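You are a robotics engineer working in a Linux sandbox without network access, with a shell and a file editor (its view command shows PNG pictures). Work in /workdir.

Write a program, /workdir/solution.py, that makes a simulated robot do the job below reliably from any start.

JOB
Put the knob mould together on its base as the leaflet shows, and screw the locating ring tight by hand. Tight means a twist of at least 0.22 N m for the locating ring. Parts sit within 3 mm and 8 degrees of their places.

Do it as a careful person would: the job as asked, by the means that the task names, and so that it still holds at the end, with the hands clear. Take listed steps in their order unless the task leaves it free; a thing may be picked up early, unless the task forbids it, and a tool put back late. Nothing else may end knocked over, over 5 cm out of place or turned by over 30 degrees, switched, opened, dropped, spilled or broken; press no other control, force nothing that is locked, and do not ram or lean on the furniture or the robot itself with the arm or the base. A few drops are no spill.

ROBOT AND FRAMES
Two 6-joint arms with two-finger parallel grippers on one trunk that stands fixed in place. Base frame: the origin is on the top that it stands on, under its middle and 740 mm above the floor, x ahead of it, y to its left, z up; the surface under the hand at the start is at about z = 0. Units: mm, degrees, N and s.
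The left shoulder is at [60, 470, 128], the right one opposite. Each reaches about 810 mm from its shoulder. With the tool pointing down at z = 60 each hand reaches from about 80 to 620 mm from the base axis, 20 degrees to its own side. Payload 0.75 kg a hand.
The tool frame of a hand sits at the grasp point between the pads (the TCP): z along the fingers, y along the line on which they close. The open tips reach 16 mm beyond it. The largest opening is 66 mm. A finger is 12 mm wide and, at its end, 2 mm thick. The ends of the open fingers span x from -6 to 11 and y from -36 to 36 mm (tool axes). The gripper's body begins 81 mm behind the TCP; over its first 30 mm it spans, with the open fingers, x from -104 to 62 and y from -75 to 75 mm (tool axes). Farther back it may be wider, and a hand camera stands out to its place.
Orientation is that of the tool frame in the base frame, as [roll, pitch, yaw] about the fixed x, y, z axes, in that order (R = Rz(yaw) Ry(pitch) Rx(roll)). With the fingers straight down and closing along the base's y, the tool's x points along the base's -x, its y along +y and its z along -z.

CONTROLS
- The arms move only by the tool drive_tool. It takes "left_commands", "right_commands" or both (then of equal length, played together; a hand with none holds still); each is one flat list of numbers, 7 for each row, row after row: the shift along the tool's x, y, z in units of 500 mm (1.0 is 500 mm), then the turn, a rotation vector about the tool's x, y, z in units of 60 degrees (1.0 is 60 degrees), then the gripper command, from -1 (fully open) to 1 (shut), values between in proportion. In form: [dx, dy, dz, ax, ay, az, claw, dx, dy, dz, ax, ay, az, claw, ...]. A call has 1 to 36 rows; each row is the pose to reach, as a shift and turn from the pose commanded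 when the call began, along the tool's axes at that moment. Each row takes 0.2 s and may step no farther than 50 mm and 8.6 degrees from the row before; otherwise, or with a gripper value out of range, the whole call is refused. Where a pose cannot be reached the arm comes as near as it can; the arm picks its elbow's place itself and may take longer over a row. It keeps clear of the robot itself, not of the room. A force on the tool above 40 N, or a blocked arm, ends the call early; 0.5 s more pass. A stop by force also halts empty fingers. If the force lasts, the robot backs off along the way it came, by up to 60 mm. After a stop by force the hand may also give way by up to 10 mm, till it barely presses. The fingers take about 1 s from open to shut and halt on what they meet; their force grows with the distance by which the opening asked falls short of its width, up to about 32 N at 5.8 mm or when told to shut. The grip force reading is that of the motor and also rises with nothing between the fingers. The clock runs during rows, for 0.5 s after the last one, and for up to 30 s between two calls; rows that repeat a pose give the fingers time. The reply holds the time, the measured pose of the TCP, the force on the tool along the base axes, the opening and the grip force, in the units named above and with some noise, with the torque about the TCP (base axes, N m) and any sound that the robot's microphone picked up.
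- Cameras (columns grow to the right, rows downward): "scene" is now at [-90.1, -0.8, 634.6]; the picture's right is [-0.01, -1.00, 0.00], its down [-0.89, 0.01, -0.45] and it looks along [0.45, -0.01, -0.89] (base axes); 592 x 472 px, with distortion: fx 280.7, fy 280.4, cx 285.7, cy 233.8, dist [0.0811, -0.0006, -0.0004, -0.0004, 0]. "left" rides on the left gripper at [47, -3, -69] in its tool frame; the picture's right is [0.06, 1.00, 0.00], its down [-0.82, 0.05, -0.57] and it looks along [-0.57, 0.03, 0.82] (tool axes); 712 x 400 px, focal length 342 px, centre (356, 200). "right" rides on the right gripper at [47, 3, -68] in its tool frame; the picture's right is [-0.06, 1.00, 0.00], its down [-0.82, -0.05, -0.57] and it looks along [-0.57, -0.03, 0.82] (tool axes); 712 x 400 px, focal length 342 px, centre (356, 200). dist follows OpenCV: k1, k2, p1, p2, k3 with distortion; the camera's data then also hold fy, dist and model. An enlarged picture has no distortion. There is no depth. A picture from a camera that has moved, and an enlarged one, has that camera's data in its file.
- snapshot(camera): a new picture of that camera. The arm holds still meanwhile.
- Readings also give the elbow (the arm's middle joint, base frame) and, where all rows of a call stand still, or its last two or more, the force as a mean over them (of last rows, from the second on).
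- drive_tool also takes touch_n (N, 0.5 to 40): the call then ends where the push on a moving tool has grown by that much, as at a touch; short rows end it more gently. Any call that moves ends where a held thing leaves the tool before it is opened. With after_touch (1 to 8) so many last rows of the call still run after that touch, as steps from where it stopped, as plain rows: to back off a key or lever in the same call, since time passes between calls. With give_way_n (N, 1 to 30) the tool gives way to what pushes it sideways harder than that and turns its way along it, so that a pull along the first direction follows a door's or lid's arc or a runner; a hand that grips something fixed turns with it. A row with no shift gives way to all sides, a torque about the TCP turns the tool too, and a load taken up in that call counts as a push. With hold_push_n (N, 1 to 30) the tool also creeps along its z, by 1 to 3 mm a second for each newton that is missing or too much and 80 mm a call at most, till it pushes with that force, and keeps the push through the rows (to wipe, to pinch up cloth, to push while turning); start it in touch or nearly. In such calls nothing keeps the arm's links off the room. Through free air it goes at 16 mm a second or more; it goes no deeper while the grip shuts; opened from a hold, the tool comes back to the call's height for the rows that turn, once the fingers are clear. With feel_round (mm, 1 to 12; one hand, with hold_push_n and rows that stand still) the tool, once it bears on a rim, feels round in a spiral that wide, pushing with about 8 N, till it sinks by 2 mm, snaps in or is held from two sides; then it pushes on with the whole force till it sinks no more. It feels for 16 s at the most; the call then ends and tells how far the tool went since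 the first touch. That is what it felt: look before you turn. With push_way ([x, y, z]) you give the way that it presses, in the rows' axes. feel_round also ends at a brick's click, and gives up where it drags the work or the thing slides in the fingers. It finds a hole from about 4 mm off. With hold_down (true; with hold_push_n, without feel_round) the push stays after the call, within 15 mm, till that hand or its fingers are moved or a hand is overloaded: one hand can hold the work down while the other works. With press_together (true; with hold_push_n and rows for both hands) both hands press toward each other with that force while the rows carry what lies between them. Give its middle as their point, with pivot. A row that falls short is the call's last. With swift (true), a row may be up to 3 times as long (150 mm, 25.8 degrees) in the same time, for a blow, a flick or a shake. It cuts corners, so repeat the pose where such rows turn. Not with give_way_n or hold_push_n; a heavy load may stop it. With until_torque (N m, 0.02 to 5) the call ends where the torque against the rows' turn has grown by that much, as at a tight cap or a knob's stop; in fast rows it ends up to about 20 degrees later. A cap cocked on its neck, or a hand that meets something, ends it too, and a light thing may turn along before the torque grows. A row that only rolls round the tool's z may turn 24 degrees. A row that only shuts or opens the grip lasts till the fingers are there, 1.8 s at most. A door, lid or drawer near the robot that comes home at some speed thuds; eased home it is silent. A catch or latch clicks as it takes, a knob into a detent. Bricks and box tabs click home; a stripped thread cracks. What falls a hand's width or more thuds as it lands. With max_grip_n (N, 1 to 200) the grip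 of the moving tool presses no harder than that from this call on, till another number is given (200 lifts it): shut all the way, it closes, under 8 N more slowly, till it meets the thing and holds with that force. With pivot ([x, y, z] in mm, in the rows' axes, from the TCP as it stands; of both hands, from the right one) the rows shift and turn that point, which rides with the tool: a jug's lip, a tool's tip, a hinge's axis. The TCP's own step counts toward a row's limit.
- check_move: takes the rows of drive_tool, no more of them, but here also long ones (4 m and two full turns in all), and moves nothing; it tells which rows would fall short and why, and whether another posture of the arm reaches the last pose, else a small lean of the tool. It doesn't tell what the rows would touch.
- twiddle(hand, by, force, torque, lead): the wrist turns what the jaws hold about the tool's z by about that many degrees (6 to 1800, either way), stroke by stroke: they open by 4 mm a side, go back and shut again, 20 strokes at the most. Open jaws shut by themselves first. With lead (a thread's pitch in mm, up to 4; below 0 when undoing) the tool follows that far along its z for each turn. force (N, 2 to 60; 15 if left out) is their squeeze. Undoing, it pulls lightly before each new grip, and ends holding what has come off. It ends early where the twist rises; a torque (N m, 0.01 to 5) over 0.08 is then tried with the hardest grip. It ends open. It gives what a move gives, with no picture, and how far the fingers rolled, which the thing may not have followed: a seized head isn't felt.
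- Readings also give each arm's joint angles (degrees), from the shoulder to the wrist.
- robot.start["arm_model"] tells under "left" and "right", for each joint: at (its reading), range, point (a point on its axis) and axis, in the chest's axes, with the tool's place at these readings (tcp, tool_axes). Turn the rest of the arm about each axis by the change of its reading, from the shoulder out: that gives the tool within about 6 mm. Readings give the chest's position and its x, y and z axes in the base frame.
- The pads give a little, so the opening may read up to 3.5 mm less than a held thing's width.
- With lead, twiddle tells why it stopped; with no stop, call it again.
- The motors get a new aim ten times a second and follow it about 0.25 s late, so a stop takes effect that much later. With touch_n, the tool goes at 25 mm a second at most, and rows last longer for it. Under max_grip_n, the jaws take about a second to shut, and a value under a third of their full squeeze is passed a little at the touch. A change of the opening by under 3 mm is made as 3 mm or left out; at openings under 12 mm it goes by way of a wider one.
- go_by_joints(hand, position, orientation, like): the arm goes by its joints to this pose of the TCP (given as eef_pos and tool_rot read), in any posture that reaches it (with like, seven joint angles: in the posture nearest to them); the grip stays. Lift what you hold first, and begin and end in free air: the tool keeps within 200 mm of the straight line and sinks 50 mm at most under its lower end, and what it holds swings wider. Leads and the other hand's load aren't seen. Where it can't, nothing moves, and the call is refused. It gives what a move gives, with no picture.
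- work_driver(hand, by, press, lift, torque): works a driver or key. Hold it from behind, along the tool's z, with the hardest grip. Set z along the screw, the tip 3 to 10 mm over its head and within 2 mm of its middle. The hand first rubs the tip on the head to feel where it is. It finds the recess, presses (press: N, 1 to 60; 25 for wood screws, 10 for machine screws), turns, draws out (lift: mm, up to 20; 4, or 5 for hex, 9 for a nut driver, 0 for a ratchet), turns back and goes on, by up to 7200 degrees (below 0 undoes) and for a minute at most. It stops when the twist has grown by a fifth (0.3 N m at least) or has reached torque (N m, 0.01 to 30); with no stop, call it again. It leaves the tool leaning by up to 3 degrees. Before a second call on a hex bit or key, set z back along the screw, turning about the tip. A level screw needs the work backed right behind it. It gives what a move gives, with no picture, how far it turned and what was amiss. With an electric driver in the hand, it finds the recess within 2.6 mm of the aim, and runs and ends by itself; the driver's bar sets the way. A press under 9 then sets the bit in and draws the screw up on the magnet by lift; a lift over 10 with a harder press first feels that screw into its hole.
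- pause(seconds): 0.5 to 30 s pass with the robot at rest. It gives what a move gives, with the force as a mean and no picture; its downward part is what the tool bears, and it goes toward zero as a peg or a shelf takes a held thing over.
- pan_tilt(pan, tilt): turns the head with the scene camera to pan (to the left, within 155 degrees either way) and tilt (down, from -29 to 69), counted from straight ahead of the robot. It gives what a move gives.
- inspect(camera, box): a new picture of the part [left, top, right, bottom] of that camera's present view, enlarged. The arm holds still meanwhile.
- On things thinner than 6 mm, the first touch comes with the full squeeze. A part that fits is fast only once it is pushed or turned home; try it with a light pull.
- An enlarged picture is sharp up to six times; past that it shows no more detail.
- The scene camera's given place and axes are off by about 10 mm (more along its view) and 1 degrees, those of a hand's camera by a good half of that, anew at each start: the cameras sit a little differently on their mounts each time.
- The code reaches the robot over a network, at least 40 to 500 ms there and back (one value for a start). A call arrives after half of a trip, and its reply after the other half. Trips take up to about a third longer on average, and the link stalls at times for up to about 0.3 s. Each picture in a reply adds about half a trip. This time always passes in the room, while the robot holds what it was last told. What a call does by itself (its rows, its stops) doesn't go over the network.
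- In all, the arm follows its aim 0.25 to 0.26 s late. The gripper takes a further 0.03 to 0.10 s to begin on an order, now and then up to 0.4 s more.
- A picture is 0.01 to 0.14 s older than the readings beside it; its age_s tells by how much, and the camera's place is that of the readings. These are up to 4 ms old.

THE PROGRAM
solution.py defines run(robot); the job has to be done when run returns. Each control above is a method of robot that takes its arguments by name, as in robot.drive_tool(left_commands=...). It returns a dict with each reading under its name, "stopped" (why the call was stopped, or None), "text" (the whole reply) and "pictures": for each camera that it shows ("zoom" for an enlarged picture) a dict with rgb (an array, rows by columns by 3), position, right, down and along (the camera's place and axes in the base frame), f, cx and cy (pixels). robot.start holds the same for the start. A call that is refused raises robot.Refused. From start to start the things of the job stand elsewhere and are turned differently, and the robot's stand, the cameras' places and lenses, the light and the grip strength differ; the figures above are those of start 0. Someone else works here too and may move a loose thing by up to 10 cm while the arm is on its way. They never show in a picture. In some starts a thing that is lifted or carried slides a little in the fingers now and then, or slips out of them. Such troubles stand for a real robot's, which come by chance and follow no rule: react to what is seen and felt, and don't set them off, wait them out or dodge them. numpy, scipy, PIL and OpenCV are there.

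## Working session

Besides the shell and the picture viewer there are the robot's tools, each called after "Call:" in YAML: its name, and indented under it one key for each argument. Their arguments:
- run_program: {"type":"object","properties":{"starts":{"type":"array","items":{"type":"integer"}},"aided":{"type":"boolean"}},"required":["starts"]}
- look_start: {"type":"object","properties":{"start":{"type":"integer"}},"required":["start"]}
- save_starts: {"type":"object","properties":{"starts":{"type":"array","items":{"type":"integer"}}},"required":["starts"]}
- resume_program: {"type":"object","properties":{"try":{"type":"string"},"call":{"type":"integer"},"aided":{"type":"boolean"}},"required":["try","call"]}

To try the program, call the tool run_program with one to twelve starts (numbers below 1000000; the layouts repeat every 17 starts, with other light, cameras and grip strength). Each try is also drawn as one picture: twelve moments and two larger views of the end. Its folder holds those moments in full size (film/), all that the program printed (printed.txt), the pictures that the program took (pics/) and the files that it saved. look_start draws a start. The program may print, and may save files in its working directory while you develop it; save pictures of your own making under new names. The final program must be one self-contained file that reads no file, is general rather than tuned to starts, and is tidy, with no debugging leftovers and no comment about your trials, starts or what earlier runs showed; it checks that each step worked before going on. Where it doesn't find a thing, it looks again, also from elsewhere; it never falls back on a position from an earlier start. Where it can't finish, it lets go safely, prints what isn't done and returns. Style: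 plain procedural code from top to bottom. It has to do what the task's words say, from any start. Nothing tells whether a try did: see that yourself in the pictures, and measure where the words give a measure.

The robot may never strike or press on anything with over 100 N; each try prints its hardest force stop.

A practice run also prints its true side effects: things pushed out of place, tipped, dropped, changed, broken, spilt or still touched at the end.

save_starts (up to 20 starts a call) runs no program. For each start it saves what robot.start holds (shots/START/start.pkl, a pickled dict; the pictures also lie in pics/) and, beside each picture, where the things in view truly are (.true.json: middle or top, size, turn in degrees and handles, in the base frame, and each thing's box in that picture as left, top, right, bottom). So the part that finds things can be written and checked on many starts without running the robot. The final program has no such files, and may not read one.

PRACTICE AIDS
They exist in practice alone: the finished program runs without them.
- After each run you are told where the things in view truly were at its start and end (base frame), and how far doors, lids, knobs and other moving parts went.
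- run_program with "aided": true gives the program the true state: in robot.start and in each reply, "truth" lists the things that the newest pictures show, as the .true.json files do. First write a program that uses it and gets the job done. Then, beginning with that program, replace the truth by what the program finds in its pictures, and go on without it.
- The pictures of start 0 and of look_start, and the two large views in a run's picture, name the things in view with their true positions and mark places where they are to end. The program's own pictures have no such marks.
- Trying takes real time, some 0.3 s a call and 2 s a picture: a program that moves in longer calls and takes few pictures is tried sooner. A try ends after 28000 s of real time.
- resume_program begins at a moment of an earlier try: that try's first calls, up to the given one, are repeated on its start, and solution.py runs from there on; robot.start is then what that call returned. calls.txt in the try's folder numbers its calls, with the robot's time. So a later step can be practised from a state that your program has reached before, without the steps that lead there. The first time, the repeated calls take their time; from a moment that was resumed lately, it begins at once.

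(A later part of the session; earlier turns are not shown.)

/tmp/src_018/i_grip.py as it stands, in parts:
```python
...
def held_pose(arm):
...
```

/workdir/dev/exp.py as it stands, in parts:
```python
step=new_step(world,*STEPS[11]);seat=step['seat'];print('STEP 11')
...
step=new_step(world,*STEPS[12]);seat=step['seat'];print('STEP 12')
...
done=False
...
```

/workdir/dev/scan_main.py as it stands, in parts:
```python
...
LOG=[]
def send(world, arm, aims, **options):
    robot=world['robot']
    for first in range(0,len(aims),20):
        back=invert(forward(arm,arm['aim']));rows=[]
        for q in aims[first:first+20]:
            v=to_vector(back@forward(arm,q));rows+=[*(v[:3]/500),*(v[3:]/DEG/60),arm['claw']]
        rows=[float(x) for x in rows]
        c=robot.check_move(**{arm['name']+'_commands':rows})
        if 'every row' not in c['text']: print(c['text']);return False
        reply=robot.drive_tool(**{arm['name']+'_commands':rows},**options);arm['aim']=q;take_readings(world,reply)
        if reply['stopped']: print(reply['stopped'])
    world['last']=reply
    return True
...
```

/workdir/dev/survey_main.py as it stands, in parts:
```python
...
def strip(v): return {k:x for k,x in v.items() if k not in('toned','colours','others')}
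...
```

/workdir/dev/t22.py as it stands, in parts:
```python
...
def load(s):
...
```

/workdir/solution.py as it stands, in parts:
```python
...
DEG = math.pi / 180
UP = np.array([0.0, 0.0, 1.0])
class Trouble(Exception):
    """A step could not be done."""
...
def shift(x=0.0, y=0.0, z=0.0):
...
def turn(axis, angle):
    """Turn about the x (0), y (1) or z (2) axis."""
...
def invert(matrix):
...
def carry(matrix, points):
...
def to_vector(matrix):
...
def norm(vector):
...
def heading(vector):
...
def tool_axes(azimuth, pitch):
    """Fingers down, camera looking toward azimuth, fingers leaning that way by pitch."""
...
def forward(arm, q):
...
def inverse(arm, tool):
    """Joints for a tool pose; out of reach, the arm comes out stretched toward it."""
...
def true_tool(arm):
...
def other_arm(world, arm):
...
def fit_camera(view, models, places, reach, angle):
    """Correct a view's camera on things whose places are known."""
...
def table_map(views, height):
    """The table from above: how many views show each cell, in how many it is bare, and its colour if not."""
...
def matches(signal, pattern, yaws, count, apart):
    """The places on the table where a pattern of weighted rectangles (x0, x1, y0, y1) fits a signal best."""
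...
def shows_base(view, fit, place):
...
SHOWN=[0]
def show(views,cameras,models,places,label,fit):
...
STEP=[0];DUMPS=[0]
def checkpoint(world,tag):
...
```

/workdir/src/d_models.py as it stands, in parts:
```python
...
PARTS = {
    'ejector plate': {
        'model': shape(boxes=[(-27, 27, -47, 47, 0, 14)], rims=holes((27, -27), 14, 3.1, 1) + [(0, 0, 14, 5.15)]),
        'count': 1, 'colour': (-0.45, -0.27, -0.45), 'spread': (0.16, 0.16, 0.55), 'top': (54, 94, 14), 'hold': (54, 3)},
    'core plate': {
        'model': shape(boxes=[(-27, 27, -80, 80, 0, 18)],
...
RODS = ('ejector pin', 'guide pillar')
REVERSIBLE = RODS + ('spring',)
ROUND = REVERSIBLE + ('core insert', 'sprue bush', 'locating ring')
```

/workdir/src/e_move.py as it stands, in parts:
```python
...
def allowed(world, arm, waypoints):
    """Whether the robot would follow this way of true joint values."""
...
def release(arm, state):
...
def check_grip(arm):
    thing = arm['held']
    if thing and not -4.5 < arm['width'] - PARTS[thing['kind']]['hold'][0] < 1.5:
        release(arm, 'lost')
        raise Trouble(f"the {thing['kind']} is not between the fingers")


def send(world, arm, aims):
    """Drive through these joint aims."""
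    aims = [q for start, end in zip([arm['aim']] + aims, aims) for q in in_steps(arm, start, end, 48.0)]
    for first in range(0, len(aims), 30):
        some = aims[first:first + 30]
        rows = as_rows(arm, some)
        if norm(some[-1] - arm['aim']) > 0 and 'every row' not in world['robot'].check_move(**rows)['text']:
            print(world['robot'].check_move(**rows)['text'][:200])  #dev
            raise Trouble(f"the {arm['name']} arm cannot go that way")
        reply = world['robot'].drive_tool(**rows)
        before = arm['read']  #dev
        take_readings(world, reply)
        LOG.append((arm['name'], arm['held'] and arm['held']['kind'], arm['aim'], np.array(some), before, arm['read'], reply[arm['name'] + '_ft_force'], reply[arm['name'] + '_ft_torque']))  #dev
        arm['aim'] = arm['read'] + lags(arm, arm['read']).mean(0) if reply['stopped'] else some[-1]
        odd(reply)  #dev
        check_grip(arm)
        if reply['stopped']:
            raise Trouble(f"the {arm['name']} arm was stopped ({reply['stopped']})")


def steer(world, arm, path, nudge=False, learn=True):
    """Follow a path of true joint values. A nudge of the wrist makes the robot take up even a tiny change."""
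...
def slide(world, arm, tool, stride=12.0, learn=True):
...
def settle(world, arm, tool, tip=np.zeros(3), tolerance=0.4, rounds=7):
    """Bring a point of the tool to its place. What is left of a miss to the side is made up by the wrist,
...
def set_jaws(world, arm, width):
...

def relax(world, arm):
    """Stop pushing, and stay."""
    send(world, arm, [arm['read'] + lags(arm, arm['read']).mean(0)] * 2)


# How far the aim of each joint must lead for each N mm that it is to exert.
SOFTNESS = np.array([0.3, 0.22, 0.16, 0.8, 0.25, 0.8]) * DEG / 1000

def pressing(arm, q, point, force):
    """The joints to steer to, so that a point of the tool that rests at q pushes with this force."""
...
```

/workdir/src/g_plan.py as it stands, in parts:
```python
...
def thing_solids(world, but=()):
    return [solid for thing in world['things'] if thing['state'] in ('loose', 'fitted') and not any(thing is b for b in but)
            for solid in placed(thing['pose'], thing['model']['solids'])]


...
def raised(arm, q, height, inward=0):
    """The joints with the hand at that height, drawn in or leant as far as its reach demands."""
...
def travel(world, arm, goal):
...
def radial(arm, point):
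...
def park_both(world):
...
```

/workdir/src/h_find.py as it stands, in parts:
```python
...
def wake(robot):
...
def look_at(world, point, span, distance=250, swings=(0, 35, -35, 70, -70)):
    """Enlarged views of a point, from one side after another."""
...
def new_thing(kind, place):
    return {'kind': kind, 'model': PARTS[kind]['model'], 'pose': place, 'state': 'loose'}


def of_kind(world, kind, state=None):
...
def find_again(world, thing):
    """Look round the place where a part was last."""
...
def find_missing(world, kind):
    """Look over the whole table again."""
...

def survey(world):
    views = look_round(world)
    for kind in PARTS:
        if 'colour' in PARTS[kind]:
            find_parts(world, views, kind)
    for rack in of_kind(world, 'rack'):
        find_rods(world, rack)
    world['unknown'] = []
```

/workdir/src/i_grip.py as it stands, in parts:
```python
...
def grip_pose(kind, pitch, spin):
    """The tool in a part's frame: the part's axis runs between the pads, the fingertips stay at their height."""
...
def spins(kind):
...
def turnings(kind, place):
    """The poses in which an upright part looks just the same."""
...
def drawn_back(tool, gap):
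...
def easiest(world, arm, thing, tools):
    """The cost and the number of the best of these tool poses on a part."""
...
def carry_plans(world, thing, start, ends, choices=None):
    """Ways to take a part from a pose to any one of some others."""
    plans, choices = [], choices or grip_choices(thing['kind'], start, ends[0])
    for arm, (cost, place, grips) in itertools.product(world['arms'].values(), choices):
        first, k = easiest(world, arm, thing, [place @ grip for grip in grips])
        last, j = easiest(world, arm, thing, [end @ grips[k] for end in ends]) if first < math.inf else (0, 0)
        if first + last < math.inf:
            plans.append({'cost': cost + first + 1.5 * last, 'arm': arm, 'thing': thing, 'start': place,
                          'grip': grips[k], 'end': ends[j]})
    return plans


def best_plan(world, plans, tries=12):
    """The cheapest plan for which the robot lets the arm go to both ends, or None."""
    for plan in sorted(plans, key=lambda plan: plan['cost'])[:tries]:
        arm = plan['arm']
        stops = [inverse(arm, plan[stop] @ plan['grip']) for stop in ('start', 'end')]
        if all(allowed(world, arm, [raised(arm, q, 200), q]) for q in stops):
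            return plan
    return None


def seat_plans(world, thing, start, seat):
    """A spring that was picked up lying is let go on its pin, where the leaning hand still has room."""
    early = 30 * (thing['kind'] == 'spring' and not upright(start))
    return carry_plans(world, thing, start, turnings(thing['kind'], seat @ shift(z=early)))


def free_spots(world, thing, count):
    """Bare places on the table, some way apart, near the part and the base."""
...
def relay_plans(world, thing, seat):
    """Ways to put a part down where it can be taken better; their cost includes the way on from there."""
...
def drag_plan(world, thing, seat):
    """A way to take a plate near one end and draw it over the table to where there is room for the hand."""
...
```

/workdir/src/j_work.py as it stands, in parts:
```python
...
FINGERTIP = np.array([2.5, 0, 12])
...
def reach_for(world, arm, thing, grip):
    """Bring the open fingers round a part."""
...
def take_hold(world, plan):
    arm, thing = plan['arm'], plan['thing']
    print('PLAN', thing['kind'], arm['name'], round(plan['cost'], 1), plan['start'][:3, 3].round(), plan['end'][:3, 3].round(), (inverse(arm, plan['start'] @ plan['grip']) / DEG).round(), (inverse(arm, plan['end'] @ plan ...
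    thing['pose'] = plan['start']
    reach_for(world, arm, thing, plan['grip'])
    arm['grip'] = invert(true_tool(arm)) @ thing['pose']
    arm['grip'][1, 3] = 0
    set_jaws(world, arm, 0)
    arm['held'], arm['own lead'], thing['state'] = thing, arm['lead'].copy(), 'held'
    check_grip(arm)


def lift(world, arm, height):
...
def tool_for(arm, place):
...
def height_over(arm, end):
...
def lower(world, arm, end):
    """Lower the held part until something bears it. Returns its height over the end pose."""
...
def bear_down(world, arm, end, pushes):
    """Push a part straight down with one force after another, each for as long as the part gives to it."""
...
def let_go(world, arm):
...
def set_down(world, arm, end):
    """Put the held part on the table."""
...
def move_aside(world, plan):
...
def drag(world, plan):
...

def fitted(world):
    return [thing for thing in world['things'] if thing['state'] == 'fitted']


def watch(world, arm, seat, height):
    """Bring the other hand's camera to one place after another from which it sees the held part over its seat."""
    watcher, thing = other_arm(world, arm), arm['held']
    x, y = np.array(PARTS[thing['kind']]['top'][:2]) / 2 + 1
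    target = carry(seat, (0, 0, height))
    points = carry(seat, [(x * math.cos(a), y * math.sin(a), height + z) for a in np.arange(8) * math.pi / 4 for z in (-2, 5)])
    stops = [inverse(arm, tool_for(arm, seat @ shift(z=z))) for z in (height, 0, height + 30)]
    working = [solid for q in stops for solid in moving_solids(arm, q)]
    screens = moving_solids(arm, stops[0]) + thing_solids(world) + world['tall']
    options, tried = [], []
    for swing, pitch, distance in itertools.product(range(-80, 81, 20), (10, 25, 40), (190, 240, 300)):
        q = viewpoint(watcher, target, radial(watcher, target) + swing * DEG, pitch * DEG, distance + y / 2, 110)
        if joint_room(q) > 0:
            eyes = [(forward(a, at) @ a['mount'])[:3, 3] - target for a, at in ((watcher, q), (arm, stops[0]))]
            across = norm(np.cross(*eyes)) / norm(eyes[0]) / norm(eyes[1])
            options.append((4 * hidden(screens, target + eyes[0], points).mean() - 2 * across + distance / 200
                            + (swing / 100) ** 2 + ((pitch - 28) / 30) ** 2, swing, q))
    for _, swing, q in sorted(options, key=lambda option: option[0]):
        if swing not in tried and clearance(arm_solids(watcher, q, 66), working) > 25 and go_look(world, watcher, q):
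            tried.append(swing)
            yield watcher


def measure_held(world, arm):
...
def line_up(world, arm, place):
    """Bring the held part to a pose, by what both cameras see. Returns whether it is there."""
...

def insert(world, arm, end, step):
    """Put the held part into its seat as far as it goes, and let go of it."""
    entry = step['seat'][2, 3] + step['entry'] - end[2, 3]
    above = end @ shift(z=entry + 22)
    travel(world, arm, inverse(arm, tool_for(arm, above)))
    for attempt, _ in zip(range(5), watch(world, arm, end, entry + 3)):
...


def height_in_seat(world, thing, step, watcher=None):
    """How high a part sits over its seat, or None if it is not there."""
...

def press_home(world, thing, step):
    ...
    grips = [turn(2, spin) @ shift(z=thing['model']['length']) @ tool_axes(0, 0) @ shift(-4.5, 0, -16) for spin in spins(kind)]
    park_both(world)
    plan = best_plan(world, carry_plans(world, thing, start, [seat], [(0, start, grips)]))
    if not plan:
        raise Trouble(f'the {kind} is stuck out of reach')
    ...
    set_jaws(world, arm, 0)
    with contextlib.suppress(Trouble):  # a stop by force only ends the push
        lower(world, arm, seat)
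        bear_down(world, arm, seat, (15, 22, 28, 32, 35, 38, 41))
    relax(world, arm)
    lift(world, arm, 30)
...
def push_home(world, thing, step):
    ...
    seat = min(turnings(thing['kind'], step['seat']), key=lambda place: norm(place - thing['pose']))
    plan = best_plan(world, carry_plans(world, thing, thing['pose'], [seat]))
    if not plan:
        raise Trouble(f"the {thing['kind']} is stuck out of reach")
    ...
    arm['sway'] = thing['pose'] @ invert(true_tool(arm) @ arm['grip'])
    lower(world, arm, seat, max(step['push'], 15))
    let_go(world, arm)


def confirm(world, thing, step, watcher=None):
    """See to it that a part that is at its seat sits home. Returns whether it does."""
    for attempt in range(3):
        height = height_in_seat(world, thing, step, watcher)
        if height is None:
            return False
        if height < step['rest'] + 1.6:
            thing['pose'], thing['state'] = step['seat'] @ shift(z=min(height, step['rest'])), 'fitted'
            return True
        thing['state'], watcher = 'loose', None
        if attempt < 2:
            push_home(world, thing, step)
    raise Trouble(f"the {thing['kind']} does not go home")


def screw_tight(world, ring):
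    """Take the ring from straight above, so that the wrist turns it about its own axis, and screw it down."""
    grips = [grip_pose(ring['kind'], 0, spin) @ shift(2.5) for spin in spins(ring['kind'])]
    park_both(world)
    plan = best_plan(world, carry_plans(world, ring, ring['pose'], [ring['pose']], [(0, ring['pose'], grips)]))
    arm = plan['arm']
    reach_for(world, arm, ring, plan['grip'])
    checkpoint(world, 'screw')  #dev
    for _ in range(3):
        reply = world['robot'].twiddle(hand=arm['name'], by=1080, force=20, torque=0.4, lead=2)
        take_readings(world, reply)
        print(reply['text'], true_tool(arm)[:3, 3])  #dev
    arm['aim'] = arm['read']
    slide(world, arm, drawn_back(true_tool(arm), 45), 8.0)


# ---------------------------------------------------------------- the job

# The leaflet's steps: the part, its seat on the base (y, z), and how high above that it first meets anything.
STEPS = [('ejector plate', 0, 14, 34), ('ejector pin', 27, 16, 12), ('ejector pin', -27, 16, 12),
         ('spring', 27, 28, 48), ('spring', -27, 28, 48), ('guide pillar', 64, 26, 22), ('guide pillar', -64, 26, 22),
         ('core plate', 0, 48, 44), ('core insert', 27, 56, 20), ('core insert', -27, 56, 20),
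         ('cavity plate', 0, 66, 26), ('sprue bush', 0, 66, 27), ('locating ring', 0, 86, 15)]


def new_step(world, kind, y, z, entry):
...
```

Call:
resume_program:
  try: "019_start28"
  call: 1053

```text
start 28: the program ran to its end; ended at 2260 s after 620 calls; force stops 1, the hardest at 40 N; side effects: km ring is still touched; picture: runs/025_start28/film.png
truly, at the start (base frame, mm): ejector plate middle [134.0, 281.0, 7.0], turned 116.0 degrees; core plate middle [254.0, 352.0, 9.0], turned -91.0 degrees; cavity plate middle [362.0, 188.0, 14.0], turned -89.0 degrees; ejector pin middle [305.0, -155.0, 34.0], turned -90.0 degrees; guide pillar middle [305.0, -305.0, 37.0], turned -90.0 degrees; return spring middle [85.0, 113.0, 10.0], turned 99.0 degrees; core insert middle [148.0, -197.0, 10.0], turned 97.0 degrees; ejector pin middle [305.0, -205.0, 34.0], turned -90.0 degrees; guide pillar middle [305.0, -355.0, 37.0], turned -90.0 degrees; return spring middle [362.0, -174.0, 10.0], turned 135.0 degrees; core insert middle [411.0, 50.0, 10.0], turned 64.0 degrees; sprue bush middle [473.0, -205.0, 18.0], turned -115.0 degrees; locating ring middle [329.0, -83.0, 10.0], turned 68.0 degrees; mould leaflet middle [551.0, 47.0, 133.0], turned -92.0 degrees; mould base middle [240.0, 10.0, 24.0], turned -90.0 degrees
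truly, at the end (base frame, mm): ejector plate middle [246.0, -5.0, 21.0], turned 90.0 degrees; core plate middle [246.0, -5.0, 57.0], turned -91.0 degrees; cavity plate middle [246.0, -6.0, 80.0], turned -91.0 degrees; guide pillar middle [245.0, -69.0, 59.0], turned -62.0 degrees; guide pillar middle [247.0, 59.0, 59.0], turned -41.0 degrees; sprue bush middle [246.0, -6.0, 85.0], turned -132.0 degrees; locating ring middle [246.0, -6.0, 96.0], turned 43.0 degrees; mould base middle [246.0, -5.0, 24.0], turned -91.0 degrees; mould leaflet middle [551.0, 47.0, 133.0], turned -92.0 degrees
```

```bash
cd /workdir; sed -n '/^STEP 12/,$p' runs/025_start28/out.txt | cut -c1-200 | grep -v "  miss" | tr -s ' ' | head -150
```

```text
STEP 12
PLAN locating ring right 1.1 [329. -83. -1.] [239. 9. 86.] [ 50. -56. 91. 20. 41. -54.] [ 69. -59. 78. 3. 52. -8.]
True
 lower -4 [ 0.1 1.9 3.8 1. -0.1 0. ] 15
3.8148595801546037
 SEAT locating ring [-0.24 -0.18 4.82 0.18 -0.12 -0. ] [0.8, 0.8, 0.8, 0.26] 235.0
4.817851002657221
0.29482206617403095
True
 base [ 1.1 -1.7 1.5 -0.1 0.3 -0. ] [0.9 0.9]
stroke 0 0.23225594726365578 [240.63 9.46 111.87]
 width 41.4
 -108.2 0.25 0.07 -1 [240.7 9.5 111.9] 41.4
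 -86.2 0.22 0.08 0 [240.7 9.4 111.8] 41.4
 -64.2 0.28 0.03 0 [240.7 9.3 111.7] 41.4
 -42.2 0.25 0.08 0 [240.7 9.1 111.6] 41.4
 -20.3 0.33 0.04 0 [240.4 9.1 111.7] 41.4
 1.7 0.34 0.07 0 [240.2 9.2 111.6] 41.4
 23.7 0.36 0.08 0 [240. 9.1 111.5] 41.4
 45.8 0.28 0.04 0 [239.8 9. 111.4] 41.4
 67.8 0.23 0.02 0 [239.7 9.1 111.3] 41.4
 89.8 0.25 0.05 0 [239.7 9.3 111.2] 41.4
 111.6 0.44 0.07 2 [239.7 9.4 111.1] 41.4
 133.7 0.36 0.06 0 [239.9 9.5 111.1] 41.4
 base [ 0.3 -1.5 1.5 -0.1 0.1 -0.2] [0.8 0.6]
stroke 1 0.2083237600845243 [240.63 9.47 111.47]
 width 41.1
 -122.5 0.74 0.09 0 [240.7 9.1 111.7] 40.8
 -114.5 0.69 0.07 0 [240.7 9.1 111.7] 40.8
 -106.0 0.25 0.03 0 [240.7 9. 111.4] 40.8
 -98.3 0.54 0.07 0 [240.7 9.1 111.4] 40.8
 -90.4 0.63 0.04 0 [240.6 9.3 111.4] 40.8
 -82.4 0.62 0.11 0 [240.7 9. 111.4] 40.8
 -74.3 0.48 0.11 -1 [240.7 9. 111.4] 40.8
 -66.3 0.5 0.1 0 [240.8 8.9 111.3] 40.8
 -58.2 0.44 0.08 -1 [240.7 9.1 111.4] 40.8
 -50.2 0.45 0.05 0 [240.8 9.1 111.3] 40.8
 -42.6 0.83 0.09 -1 [240.8 9. 111.3] 40.8
 -34.3 0.54 0.09 -1 [240.8 9. 111.4] 40.8
 -26.5 0.73 0.07 -1 [240.8 8.9 111.3] 40.8
 -18.5 0.67 0.09 0 [240.8 8.8 111.3] 40.8
 -10.2 0.37 0.09 0 [240.8 8.6 111.2] 40.8
 -2.3 0.54 0.1 -2 [240.8 8.9 111.2] 40.8
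 5.6 0.65 0.05 1 [240.8 8.7 111.1] 40.8
 13.7 0.54 0.05 -2 [240.7 9. 111.1] 40.8
 21.5 0.69 0.08 1 [240.8 8.7 111. ] 40.8
 29.9 0.35 0.07 0 [240.7 8.8 111. ] 40.8
 37.4 0.79 0.09 -1 [240.6 9.1 111. ] 40.8
 45.6 0.64 0.08 1 [240.6 8.8 110.9] 40.8
 54.1 0.16 0.06 1 [240.5 9. 110.9] 40.8
 61.8 0.44 0.08 1 [240.6 9. 110.8] 40.8
 69.9 0.34 0.03 0 [240.6 9.1 110.8] 40.8
 77.5 0.67 0.06 -1 [240.6 9.3 110.8] 40.8
 85.6 0.65 0.05 1 [240.8 9.2 110.8] 40.8
 93.7 0.53 0.1 -2 [240.8 9.5 110.8] 40.8
 101.8 0.44 0.08 1 [240.7 9.4 110.9] 40.8
 109.9 0.33 0.06 0 [240.7 9.3 110.7] 40.8
 117.7 0.53 0.08 0 [240.8 9.3 110.6] 40.8
 125.5 0.71 0.07 -3 [240.8 9.6 110.7] 40.8
 base [ 0.8 -1.6 1.5 -0.1 0.1 -0.4] [0.9 0.5]
stroke 2 0.4087477917400963 [240.13 9.36 111.08]
 width 41.4
 -122.3 0.3 0.02 2 [240.3 9.5 111. ] 41.4
 -114.7 0.68 0.04 0 [240.3 9.5 111. ] 41.4
 -106.4 0.37 0.07 0 [240.3 9.5 111. ] 41.4
 -98.6 0.56 0.06 0 [240.3 9.5 110.9] 41.4
 -90.4 0.44 0.07 -1 [240.3 9.5 110.8] 41.4
 -82.3 0.33 0.06 0 [240.4 9.5 110.8] 41.4
 -74.3 0.32 0.08 -1 [240.4 9.6 110.8] 41.4
 -66.4 0.43 0.09 -1 [240.4 9.5 110.8] 41.4
 -58.6 0.65 0.07 0 [240.4 9.5 110.8] 41.4
 -50.4 0.41 0.06 0 [240.4 9.6 110.7] 41.4
 -42.6 0.63 0.04 0 [240.4 9.6 110.7] 41.4
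 -34.3 0.32 0.07 0 [240.4 9.6 110.6] 41.4
 -26.4 0.4 0.06 0 [240.4 9.7 110.6] 41.4
 -18.6 0.59 0.01 0 [240.4 9.7 110.6] 41.4
 -10.3 0.29 0.04 0 [240.4 9.7 110.6] 41.4
 -2.5 0.48 0.09 0 [240.4 9.7 110.5] 41.4
 5.7 0.28 0.03 0 [240.4 9.7 110.5] 41.4
 13.4 0.59 0.07 1 [240.4 9.7 110.5] 41.4
 21.4 0.56 0.06 0 [240.4 9.6 110.4] 41.4
 29.5 0.46 0.07 0 [240.4 9.7 110.4] 41.4
 37.7 0.34 0.06 -1 [240.4 9.7 110.3] 41.4
 45.7 0.26 0.05 0 [240.5 9.7 110.3] 41.4
 53.4 0.55 0.05 0 [240.5 9.7 110.3] 41.4
 61.5 0.46 0.06 0 [240.5 9.6 110.2] 41.4
 69.6 0.35 0.03 0 [240.6 9.6 110.2] 41.4
 77.3 0.66 0.07 -1 [240.6 9.6 110.3] 41.4
 85.5 0.51 0.06 0 [240.7 9.4 110.2] 41.4
 93.6 0.42 0.06 -1 [240.7 9.4 110.3] 41.4
 101.7 0.33 0.08 0 [240.8 9.4 110.3] 41.4
 109.5 0.54 0.05 0 [240.8 9.3 110.2] 41.4
 117.7 0.32 0.08 1 [240.8 9.3 110.1] 41.4
 125.7 0.32 0.06 5 [240.8 9.3 110.1] 41.4
 base [ 0.1 -1.2 1.4 -0.1 0.1 -0.3] [0.8 0.5]
stroke 3 0.48643041464173864 [240.23 9.16 110.88]
 width 41.1
 -122.6 0.37 0.1 0 [240.2 9.3 110.9] 41.1
 -114.7 0.47 0.06 -1 [240.2 9.3 110.9] 41.1
 -106.9 0.68 0.06 0 [240.1 9.4 110.8] 41.1
 -98.8 0.58 0.1 0 [240.1 9.4 110.8] 41.1
 -90.7 0.47 0.11 0 [240.2 9.4 110.7] 41.1
 -82.6 0.39 0.01 0 [240.1 9.4 110.6] 41.1
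 -74.9 0.64 0.07 0 [240.1 9.4 110.6] 41.1
 -66.8 0.56 0.03 1 [240.1 9.4 110.6] 41.1
 -58.7 0.45 0.05 1 [240.1 9.5 110.6] 41.1
 -50.8 0.53 0.06 0 [240.1 9.5 110.5] 41.1
 -42.7 0.46 0.05 0 [240.1 9.5 110.5] 41.1
 -34.6 0.4 0.1 -1 [240.1 9.6 110.5] 41.1
 -26.5 0.3 0.09 0 [240.1 9.6 110.4] 41.1
 -18.8 0.61 0.07 0 [240.1 9.6 110.4] 41.1
 -10.7 0.52 0.06 -1 [240.1 9.6 110.4] 41.1
 -2.6 0.42 0.08 1 [240.2 9.6 110.3] 41.1
 5.1 0.63 0.05 0 [240.2 9.7 110.3] 41.1
 13.3 0.48 0.06 0 [240.2 9.7 110.3] 41.1
 21.3 0.5 0.06 0 [240.2 10. 110.4] 41.1
 29.5 0.28 0.06 0 [240.3 10. 110.3] 41.1
 37.4 0.38 0.06 0 [240.4 10. 110.4] 41.1
 45.4 0.38 0.06 0 [240.4 10. 110.4] 41.1
 53.5 0.28 0.06 0 [240.5 10. 110.4] 41.1
 61.2 0.57 0.06 0 [240.6 10. 110.4] 41.1
 69.3 0.47 0.05 0 [240.6 9.9 110.4] 41.1
 77.4 0.39 0.09 0 [240.6 9.9 110.4] 41.1
 85.3 0.46 0.04 0 [240.6 9.9 110.5] 41.1
 93.4 0.38 0.1 1 [240.7 9.8 110.5] 41.1
 101.2 0.56 0.04 -1 [240.6 9.7 110.3] 41.1
 109.2 0.59 0.1 -1 [240.6 9.8 110.2] 41.1
 117.4 0.39 0.08 -1 [240.6 9.8 110.2] 41.1
 125.3 0.51 0.07 1 [240.6 9.8 110.1] 41.1
 base [-0. -1.2 1.3 -0.2 0.1 -0.3] [0.8 0.5]
stroke 4 0.2218741294991922 [240.33 9.67 110.88]
 width 41.1
 -122.8 0.44 0.08 0 [240.2 9.6 111. ] 41.1
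 -114.7 0.33 0.05 -1 [240.3 9.6 110.9] 41.1
 -106.8 0.45 0.03 0 [240.3 9.6 110.9] 41.1
 -98.8 0.49 0.06 0 [240.4 9.6 110.9] 41.1
 -90.7 0.4 0.06 -1 [240.4 9.6 110.8] 41.1
 -82.6 0.32 0.02 0 [240.4 9.6 110.8] 41.1
 -75.0 0.71 0.14 2 [240.2 9.6 110.7] 40.8
 -67.3 1.01 0.26 0 [240.3 9.6 110.7] 40.8
 -65.3 0.98 0.31 1 [240.5 9.6 110.7] 40.8
 base [-0.1 -1.3 1.4 -0.1 0. -0.3] [0.8 0.5]
 -63.7 1.37 0.38 0 [240.5 9.6 110.8] 40.8
 base [-0.2 -1.3 1.4 -0.1 -0. -0.3] [0.8 0.5]
 -62.0 1.67 0.41 0 [240.5 9.5 110.8] 40.8
 base [-0.2 -1.2 1.4 -0.1 -0.1 -0.3] [0.8 0.5]
 -59.9 1.55 0.41 0 [240.3 9.5 110.8] 40.8
 base [-0.3 -1.2 1.4 -0.1 -0.1 -0.3] [0.7 0.5]
 -58.3 2.0 0.5 0 [240.2 9.4 110.8] 40.8
 base [-0.1 -1. 1.2 -0.1 -0.1 -0.4] [0.8 0.5]
```

```bash
cd /workdir; sed -n '/^STEP 12/,$p' runs/025_start28/out.txt | cut -c1-200 | grep -v "  miss" | tr -s ' ' | tail -n +151 | awk 'NR<50 || NR%6==0' | head -80; grep -n ">>" runs/025_start28/out.txt; tail -5 runs/025_start28/out.txt | cut -c1-200
```

```text
 -56.5 2.19 0.5 0 [239.8 9.3 110.8] 41.1
 base [ 0.4 -0.9 1.2 -0.1 -0.1 -0.4] [0.8 0.5]
 -54.6 2.25 0.53 2 [240. 9.3 110.8] 41.1
 base [ 0.3 -1. 1.2 -0.1 -0.1 -0.4] [0.8 0.5]
 -52.2 1.86 0.4 0 [239.4 9.2 110.9] 41.4
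 base [ 0.4 -1. 1.2 -0.1 -0.1 -0.5] [0.8 0.5]
 -49.9 1.6 0.45 1 [238.9 9.2 110.9] 41.4
 base [ 0.5 -0.9 1.1 -0.1 -0.1 -0.5] [0.8 0.5]
 -48.2 1.92 0.46 2 [238.6 9.2 110.7] 41.4
 base [ 0.5 -1. 1.2 -0. -0.1 -0.4] [0.8 0.5]
 -45.4 1.04 0.25 0 [237.9 9.6 110.6] 41.1
 -43.6 1.31 0.27 0 [237.4 10. 110.5] 40.8
 -41.6 1.27 0.33 0 [236.8 10.2 110.4] 40.8
 base [ 0.9 -0.5 0.8 0. -0. -0.4] [0.9 0.6]
 -39.9 1.6 0.39 3 [236.5 10.2 110.4] 40.8
 base [ 1. -0.5 0.8 0.1 0. -0.3] [0.9 0.7]
 -38.3 2.01 0.46 4 [236.2 10.7 110.7] 40.8
 base [ 1.1 -0.5 0.8 0.1 0. -0.3] [0.9 0.6]
 -36.4 2.1 0.48 3 [235.8 11. 110.7] 40.8
 base [ 1. -0.6 0.8 0.1 0. -0.3] [0.9 0.7]
 -34.5 2.19 0.48 0 [235.5 11.2 110.6] 40.8
 base [ 1.1 -0.7 0.9 0.1 0. -0.3] [0.9 0.7]
 -31.4 1.04 0.25 1 [235.3 12. 110.6] 39.6
 -29.4 1.07 0.26 2 [235.1 12.5 110.7] 39.3
 -27.3 0.96 0.27 1 [235. 13.3 110.7] 38.7
 -25.5 1.21 0.31 0 [234.9 13.7 110.8] 38.4
 base [ 1.5 -1.4 1.2 0.3 0.7 0.3] [0.7 0.9]
 -24.0 1.69 0.41 0 [234.9 13.9 111.1] 38.4
 base [ 1.5 -2.4 1.7 0.2 0.9 0.2] [0.6 0.9]
 -21.2 0.83 0.25 2 [235.4 14. 111.1] 37.5
 -19.6 1.31 0.34 3 [235.4 14.3 111. ] 37.2
 base [ 2.9 -1.7 0.5 0.1 0.7 0. ] [0.7 1. ]
 -18.1 1.74 0.48 4 [235.7 14.4 111. ] 36.9
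 base [ 3. -2.3 0.6 0.1 0.5 -0.2] [0.7 0.9]
 -15.1 0.8 0.16 3 [236.2 14.8 111.3] 36.0
 -7.5 1.21 0.26 4 [237.4 15.3 111.3] 33.6
 -6.0 1.7 0.41 5 [237.7 15.4 111.3] 33.6
 base [ 4.4 -6.1 0.6 0.1 0.5 -0.6] [0.8 0.9]
 -2.5 0.14 -0.02 6 [238.8 15.9 111.3] 31.5
 5.6 0.03 0.05 3 [240.7 16.2 112.1] 25.5
 >> stopped in row 3 (left hand): the held thing left the tool; the commanded pose is now the measured one
Traceback (most recent call last):
 File "solution.py", line 1802, in run
 try: exec(open('/workdir/dev/exp.py').read(),dict(globals(),world=world,robot=robot))
 ~~~~^^^^^^^^^^^^^^^^^^^^^^^^^^^^^^^^^^^^^^^^^^^^^^^^^^^^^^^^^^^^^^^^^^^^^^^^^^^^
 File "<string>", line 59, in <module>
 File "solution.py", line 563, in send
 raise Trouble(f"the {arm['name']} arm was stopped ({reply['stopped']})")
<run_path>.Trouble: the left arm was stopped (stopped in row 3 (left hand): the held thing left the tool; the commanded pose is now the measured one)
25:   >> stopped in row 3 (left hand): the force on the tool passed its limit at 40 N (the readings are from after the stop); the commanded pose is now the measured one
224:   >> stopped in row 3 (left hand): the held thing left the tool; the commanded pose is now the measured one
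  File "<string>", line 59, in <module>
  File "solution.py", line 563, in send
    raise Trouble(f"the {arm['name']} arm was stopped ({reply['stopped']})")
<run_path>.Trouble: the left arm was stopped (stopped in row 3 (left hand): the held thing left the tool; the commanded pose is now the measured one)
FAILED the left arm was stopped (stopped in row 3 (left hand): the held thing left the tool; the commanded pose is now the measured one)
```

```bash
cd /workdir
python - <<'E'
p='src/e_move.py';s=open(p).read()
s=s.replace('''def send(world, arm, aims):
    """Drive through these joint aims."""''','''def send(world, arm, aims, **options):
    """Drive through these joint aims."""''').replace("range(0, len(aims), 30)","range(0, len(aims), 36)").replace("aims[first:first + 30]","aims[first:first + 36]")
s=s.replace("world['robot'].drive_tool(**rows)","world['robot'].drive_tool(**rows, **options)")
s=s.replace("np.array([0.3, 0.22, 0.16, 0.8, 0.25, 0.8])","np.array([0.3, 0.22, 0.16, 0.8, 0.25, 3.0])")
s=s.replace('''def relax(world, arm):''','''def roll_wrist(world, arm, angle, **options):
    send(world, arm, [arm['aim'] + (0, 0, 0, 0, 0, angle)] * 2, **options)


def relax(world, arm):''')
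open(p,'w').write(s)

p='src/d_models.py';s=open(p).read()
s=s.replace("""ROUND = REVERSIBLE + ('core insert', 'sprue bush', 'locating ring')
""","""PUSH_FITS = ('core insert', 'sprue bush')
ROUND = REVERSIBLE + PUSH_FITS + ('locating ring',)
""")
open(p,'w').write(s)

p='src/i_grip.py';s=open(p).read()
s=s.replace('''        if first + last < math.inf:
            plans.append({'cost': cost + first + 1.5 * last,''','''        if first + last < math.inf:
            again = sum(name == arm['name'] and norm(way - (place @ grips[k])[:3, 2]) < 0.15 for name, way in thing['tried'])
            plans.append({'cost': cost + first + 1.5 * last + again,''')
a=s.index('def best_plan(');b=s.index('def seat_plans(')
s=s[:a]+'''def within_reach(world, arm, tool):
    """Whether the robot lets the arm come to a pose, even if that turns out to be a little nearer to its foot."""
    inward = radial(arm, tool[:3, 3]) + math.pi
    tool = shift(12 * math.cos(inward), 12 * math.sin(inward)) @ tool
    stops = [inverse(arm, stop) for stop in (drawn_back(tool, 45), tool)]
    return allowed(world, arm, [raised(arm, stops[0], 200)] + stops)


def best_plan(world, plans, tries=12):
    """The cheapest plan for which the robot lets the arm go to both ends, or None."""
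    for plan in sorted(plans, key=lambda plan: plan['cost'])[:tries]:
        if all(within_reach(world, plan['arm'], plan[stop] @ plan['grip']) for stop in ('start', 'end')):
            return plan
    return None


'''+s[b:]
s=s.replace('''        if min(gaps[1:]) > min(gaps[0] - 1, 8) and way[-1][0, 3] > 60 \\
                and best_plan(world, [plan for plan in seat_plans(world, thing, way[-1], seat) if plan['cost'] < 3], 2):
            return best_plan(world, carry_plans(world, thing, start, way[-1:], choices), len(choices))
''','''        if min(gaps[1:]) > min(gaps[0] - 1, 8) and way[-1][0, 3] > 60 \\
                and best_plan(world, [plan for plan in seat_plans(world, thing, way[-3], seat) if plan['cost'] < 3], 2):
            return best_plan(world, carry_plans(world, thing, start, way[-1:], choices), len(choices))
''')
open(p,'w').write(s)

p='src/h_find.py';s=open(p).read()
s=s.replace("'pose': place, 'state': 'loose'}","'pose': place, 'state': 'loose', 'tried': []}")
s=s.replace('''def survey(world):''','''def fitted(world):
    return [thing for thing in world['things'] if thing['state'] == 'fitted']


def find_mould(world):
    """See where the base stands now, with all that is fitted on it."""
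    base, parts = world['base']['pose'], fitted(world)
    models = [part['model'] for part in parts]
    for view in itertools.islice(look_at(world, carry(base, (0, 0, 20)), None, 340), 4):
        shown, bare, _ = table_map([view], 14.0)
        pattern = [((-45, 45, -100, 100), 1.0), ((-57, 57, -112, 112), -0.7)]
        found = matches((shown > 0) & (bare == 0), pattern, heading(base[:, 0]) + np.arange(-40, 41, 4) * DEG, 4, 40)
        for guess in [base] + [place for _, place in found if norm((place - base)[:2, 3]) < 130]:
            fit, places = {'camera': view['camera']}, [guess @ invert(base) @ part['pose'] for part in parts]
            for reach, angle in ((9, 3 * DEG), (4, 2 * DEG)):
                fit = fit_camera(dict(view, camera=fit['camera']), models, places, reach, angle)
            show([view], [fit['camera']], models, places, 'mould', fit)  #dev
            if shows_base(view, fit, guess):
                seen = view['camera'] @ invert(fit['camera']) @ guess
                print('  MOULD', (to_vector(invert(base) @ seen) / np.repeat([1, DEG], 3)).round(1))  #dev
                if abs(carry(seen, (0, 100, 0)) - carry(base, (0, 100, 0))).max() + norm((seen - base)[:2, 3]) > 6:
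                    for part in parts:
                        part['pose'] = shift(*seen[:2, 3]) @ turn(2, heading(seen[:, 0])) @ invert(base) @ part['pose']
                return


def survey(world):''')
open(p,'w').write(s)

p='src/j_work.py';s=open(p).read()
s=s.replace('''def fitted(world):
    return [thing for thing in world['things'] if thing['state'] == 'fitted']


''','')
s=s.replace('''    thing['pose'] = plan['start']
    reach_for''','''    thing['pose'] = plan['start']
    thing['tried'].append((arm['name'], (plan['start'] @ plan['grip'])[:3, 2]))
    reach_for''')
a=s.index('def insert(');b=s.index('def height_in_seat(')
s=s[:a]+'''def caught(arm, step):
    """Whether the held part is so far into its seat that it stays there when it is let go."""
    return norm((held_pose(arm) - step['seat'])[:2, 3]) < 10 and height_over(arm, step['seat']) < step['caught']


def insert(world, arm, end, step):
    """Put the held part into its seat as far as it goes lightly, and let go of it."""
    entry = step['seat'][2, 3] + step['entry'] - end[2, 3]
    above = end @ shift(z=entry + 22)
    travel(world, arm, inverse(arm, tool_for(arm, above)))
    for _ in itertools.islice(watch(world, arm, end, entry + 3), 4):
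        settle(world, arm, tool_for(arm, end @ shift(z=entry + 12)), arm['grip'][:3, 3], 2.0)
        if line_up(world, arm, end @ shift(z=entry + 4)):
            if lower(world, arm, end) > step['rest'] + 2.5:
                bear_down(world, arm, end, (3, 6, 10))
            if caught(arm, step):
                let_go(world, arm)
                return
        slide(world, arm, tool_for(arm, above), 5.0)
    raise Trouble(f"the {step['kind']} does not go in")


'''+s[b:]
s=s.replace("""    lower(world, arm, seat, max(step['push'], 15))
""","""    lower(world, arm, seat)
    bear_down(world, arm, seat, (3, 6, 10, 14))
""").replace("""    plan = best_plan(world, carry_plans(world, thing, thing['pose'], [seat]))
""","""    park_both(world)
    plan = best_plan(world, carry_plans(world, thing, thing['pose'], [seat]))
""")
s=s[:s.index('def confirm(')]+'''def confirm(world, thing, step, watcher=None):
    """See to it that a part that is at its seat sits home. Returns whether it does."""
    tight = thing['kind'] in PUSH_FITS
    for attempt in range(4):
        thing['state'] = 'lost'
        height = height_in_seat(world, thing, step, None if attempt else watcher)
        if height is None:
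            return False
        if height < (1.2 * min(attempt, 2) if tight else step['rest'] + 2.6):
            thing['pose'], thing['state'] = step['seat'] @ shift(z=min(height, step['rest']) * bool(step['rest'])), 'fitted'
            return True
        if attempt < 3:
            thing['state'] = 'loose'
            (press_home if tight else push_home)(world, thing, step)
    raise Trouble(f"the {thing['kind']} does not go home")


# ---------------------------------------------------------------- screwing the ring down

def grip_ring(world, arm, centre, roll, offset):
    """Shut the fingers on the ring from straight above, with its axis at that x of the tool."""
    q = inverse(arm, shift(*centre) @ tool_axes(0, 0))
    q[5] = roll
    roll_wrist(world, arm, roll - arm['q'][5])
    settle(world, arm, forward(arm, q) @ shift(-offset), FINGERTIP, 0.6)
    set_jaws(world, arm, 0)
    if abs(arm['width'] - PARTS['locating ring']['hold'][0]) > 4.5:
        raise Trouble('the locating ring is not between the fingers')


def run_on(world, arm, centre):
    """One long stroke with a light push. Returns the twist that it takes, or None where the ring begins to bind."""
    grip_ring(world, arm, centre, -125 * DEG, 0)
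    steer(world, arm, [pressing(arm, arm['q'], np.zeros(3), -2 * UP)], learn=False)
    try:
        roll_wrist(world, arm, 250 * DEG, until_torque=0.15)
    except Trouble:
        return None
    return arm['twist']


def nip_up(world, arm, centre, wanted):
    """A short stroke in small steps, with the ring in the middle of the pads. Returns the twist that it kept up."""
    grip_ring(world, arm, centre, 0, 3.5)
    twists, kept = [0.0], 0.0
    while len(twists) < 12 and kept < wanted:
        roll_wrist(world, arm, 2 * DEG)
        twists.append(arm['twist'])
        kept = max(kept, min(twists[-2:]))
    print('  NIP', wanted, twists, arm['width'])  #dev
    return kept


def screw_down(world, arm, centre):
    """Turn the ring until it bears the twist asked for, with something to spare, on top of the wrist's own friction."""
    frictions, spare, binds = [0.08], 0.1, False
    for _ in range(16):
        wanted, twist = np.median(frictions) + TIGHT + spare, 0.0
        if binds:
            twist = nip_up(world, arm, centre, wanted)
            binds = twist > wanted / 2
            spare = max(0.04, spare - 0.02 * binds)
        else:
            friction = run_on(world, arm, centre)
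            print('  RUN', friction, round(arm['read'][5] / DEG), round(arm['twist'], 2), round(arm['force']), arm['width'])  #dev
            binds = friction is None or friction > wanted / 2
            frictions += [] if binds else [friction]
        relax(world, arm)
        set_jaws(world, arm, 58)
        if twist >= wanted:
            return
    raise Trouble('the locating ring does not get tight')


def screw_tight(world, step):
    """Screw the ring down, first putting it back if it has come off. Returns whether it is down and tight."""
    kind = step['kind']
    if not of_kind(world, kind, 'fitted') and not advance(world, step):
        return False
    ring = of_kind(world, kind, 'fitted')[0]
    height, grips = ring['pose'][2, 3] - step['seat'][2, 3], [grip_pose(kind, 0, spin) @ shift(2.5) for spin in spins(kind)]
    park_both(world)
    plan = best_plan(world, carry_plans(world, ring, ring['pose'], [step['seat']], [(0, ring['pose'], grips)]))
    if not plan:
        raise Trouble(f'the {kind} is out of reach')
    arm = plan['arm']
    reach_for(world, arm, ring, plan['grip'])
    checkpoint(world, 'screw')  #dev
    ring['state'] = 'lost'
    screw_down(world, arm, (ring['pose'] @ plan['grip'])[:3, 3] - height * UP)
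    lift(world, arm, 45)
    roll_wrist(world, arm, -arm['q'][5])
    ring['state'] = 'loose'
    park_both(world)
    ring['state'] = 'lost'
    height = height_in_seat(world, ring, step)
    if height is not None:
        ring['state'] = 'fitted'
    return height is not None and height < 2.2


# ---------------------------------------------------------------- the job

TIGHT = 0.22  # N m

# The leaflet's steps: the part, its seat on the base (y, z), and the heights over that seat at which it
# first meets anything and at which it is caught.
STEPS = [('ejector plate', 0, 14, 34, 16), ('ejector pin', 27, 16, 12, 6), ('ejector pin', -27, 16, 12, 6),
         ('spring', 27, 28, 48, 38), ('spring', -27, 28, 48, 38),
         ('guide pillar', 64, 26, 22, 14), ('guide pillar', -64, 26, 22, 14), ('core plate', 0, 48, 44, 22),
         ('core insert', 27, 56, 20, 12), ('core insert', -27, 56, 20, 12), ('cavity plate', 0, 66, 26, 7),
         ('sprue bush', 0, 67.4, 19, 16.8), ('locating ring', 0, 86, 16, 9)]


def new_step(world, kind, y, z, entry, hold):
    """The ring rests on its thread until it is turned."""
    return {'kind': kind, 'seat': world['base']['pose'] @ shift(0, y, z), 'entry': entry, 'caught': hold,
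            'rest': 5 * (kind == 'locating ring')}


def clear_hands(world, step):
    """Put down what a hand still holds, unless it is in its seat, and take both hands out of the way."""
    for arm in world['arms'].values():
        thing = arm['held']
        relax(world, arm)
        if thing and caught(arm, step):
            let_go(world, arm)
            thing['state'] = 'lost'
        elif thing:
            lift(world, arm, 45)
            ends = [end for spot in free_spots(world, thing, 4) for end in turnings(thing['kind'], spot)]
            _, k = easiest(world, arm, thing, [tool_for(arm, end) for end in ends])
            set_down(world, arm, ends[k])
        elif arm['claw'] > 0.95:
            set_jaws(world, arm, min(66, arm['width'] + 20))
        if true_tool(arm)[2, 3] < 160:
            slide(world, arm, drawn_back(true_tool(arm), 40), 8.0)
    park_both(world)


def advance(world, step):
    """Do the next thing that a step needs. Returns whether the step is done."""
    kind, seat = step['kind'], step['seat']
    for thing in of_kind(world, kind, 'lost') + of_kind(world, kind, 'loose'):
        if norm((thing['pose'] - seat)[:2, 3]) < 25 and confirm(world, thing, step):
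            return True
        if thing['state'] == 'lost':
            find_again(world, thing)
    if not of_kind(world, kind, 'loose'):
        find_missing(world, kind)
    park_both(world)
    things = of_kind(world, kind, 'loose')
    direct = best_plan(world, [plan for thing in things for plan in seat_plans(world, thing, thing['pose'], seat)])
    bar = direct['cost'] if direct else math.inf
    if bar > (4 if kind not in RODS else 12):
        relay = best_plan(world, [plan for thing in things for plan in relay_plans(world, thing, seat) if plan['cost'] < bar])
        pull = kind not in ROUND and min(bar, relay['cost'] if relay else bar) > 5 and drag_plan(world, things[0], seat)
        if pull:
            drag(world, pull)
            return False
        if relay:
            move_aside(world, relay)
            return False
    if not direct:
        raise Trouble(f'no way to bring the {kind} to its seat')
    arm, thing = direct['arm'], direct['thing']
    take_hold(world, direct)
    lift(world, arm, 45)
    insert(world, arm, direct['end'], step)
    return confirm(world, thing, step, other_arm(world, arm))


def recover(world, step):
    """Get both hands free and clear after a mishap. Returns whether they are."""
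    for _ in range(3):
        try:
            clear_hands(world, step)
            return True
        except (Trouble, world['robot'].Refused) as trouble:
            print(f'Clearing the hands again: {trouble}.')
    return False


def do_step(world, row, work):
    """Keep at a step of the leaflet until it is done."""
    troubled = False
    for _ in range(10):
        try:
            if troubled:
                find_mould(world)
            troubled = False
            if work(world, new_step(world, *row)):
                return
        except (Trouble, world['robot'].Refused) as trouble:
            print(f'Trying again: {trouble}.')
            checkpoint(world, 'trouble')  #dev
            troubled = True
            if not recover(world, new_step(world, *row)):
                break
    raise Trouble(f'the {row[0]} could not be fitted')
'''
s=s.replace('''    with contextlib.suppress(Trouble):  # a stop by force only ends the push
        lower(world, arm, seat)
''','''    with contextlib.suppress(Trouble):  # a stop by force only ends the push
        lower(world, arm, seat)
''')
open(p,'w').write(s)
E
cat > dev/job_main.py <<'E'
def run(robot):
    np.set_printoptions(precision=2,suppress=True,linewidth=170)
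    sys.stdout=open('out.txt','w',buffering=1)
    first=0
    try:
        if robot.start['clock']>1:
            first,world=pickle.load(open(open('/workdir/dev/resume.txt').read().strip(),'rb'));world['robot']=robot
            for t in world['things'][1:]: t['model']=PARTS[t['kind']]['model'];t.setdefault('tried',[])
        else:
            world=wake(robot);survey(world)
            print('found',len(world['things'])-1)
        for k,row in enumerate(STEPS+STEPS[-1:]):
            if k<first: continue
            STEP[0]=k;checkpoint(world,'step');print('STEP',k,row[0],round(world['clock']),'fit',SHOWN[0]+1)
            do_step(world,row,advance if k<13 else screw_tight)
        park_both(world)
        print('DONE')
    except Exception as e: traceback.print_exc(file=sys.stdout);print('FAILED',e)
    print('cpu',round(time.process_time()),'mem',resource.getrusage(0).ru_maxrss//1000)
E
python dev/build.py dev/job_main.py; python -m pyflakes solution.py 2>&1 | head; grep -n "def park" -A6 src/g_plan.py | head -30
```

```text
1949 lines
python3.13: No module named pyflakes
108:def park(world, arm):
109-    if norm(arm['q'] - arm['home']) > 8 * DEG:
110-        travel(world, arm, arm['home'])
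111-        go_home(world, arm)
112-
113-
114:def park_both(world):
115-    for arm in world['arms'].values():
116-        park(world, arm)
```

```bash
cd /workdir; python - <<'E'
p='src/g_plan.py';s=open(p).read()
s=s.replace("if thing['state'] in ('loose', 'fitted') and not any","if thing['state'] != 'held' and not any")
open(p,'w').write(s)
p='src/e_move.py';s=open(p).read()
s=s.replace("""        release(arm, 'lost')
""","""        release(arm, 'lost')
        thing['pose'][2, 3] = 0
""")
s=s.replace("if norm(some[-1] - arm['aim']) > 0 and 'every row'","if abs(some[-1] - arm['aim']).max() > 2 * DEG and 'every row'")
open(p,'w').write(s)
p='src/j_work.py';s=open(p).read()
s=s.replace("""            thing['state'] = 'loose'
            (press_home""","""            (press_home""")
s=s.replace("""    ring['state'] = 'loose'
    park_both(world)
    ring['state'] = 'lost'
""","")
s=s.replace("def screw_down(world, arm, centre):","def screw_down(world, arm, centre, binds):").replace("frictions, spare, binds = [0.08], 0.1, False","frictions, spare = [0.08], 0.1")
s=s.replace("[:3, 3] - height * UP)","[:3, 3] - height * UP, height < 1)")
s=s.replace("""            let_go(world, arm)
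            thing['state'] = 'lost'
        elif thing:""","""            let_go(world, arm)
        elif thing:""")
open(p,'w').write(s)
E
python dev/build.py dev/job_main.py; grep -h "^cpu" runs/019*/out.txt; free -m; cd dev; sed -i "s/for t in world\['things'\]\[1:\]: t\['model'\]=PARTS\[t\['kind'\]\]\['model'\]/for t in world['things'][1:]: t['model']=PARTS[t['kind']]['model'];t['tried']=[]/" t22.py; python t22.py 0 3
```

```text
1945 lines
cpu 68 mem 249
cpu 98 mem 250
cpu 137 mem 254
cpu 77 mem 241
cpu 95 mem 250
cpu 100 mem 243
               total        used        free      shared  buff/cache   available
Mem:            3984         303        3756          13          96        3680
Swap:              0           0           0
0: spring r30:2.2 core plate NONE [relay NONE None] [drag l30:1.5 [ -0. -50.]]  7
3: ejector plate NONE [relay NONE None] [drag l40:2.6 [50.  0.]]  6
```

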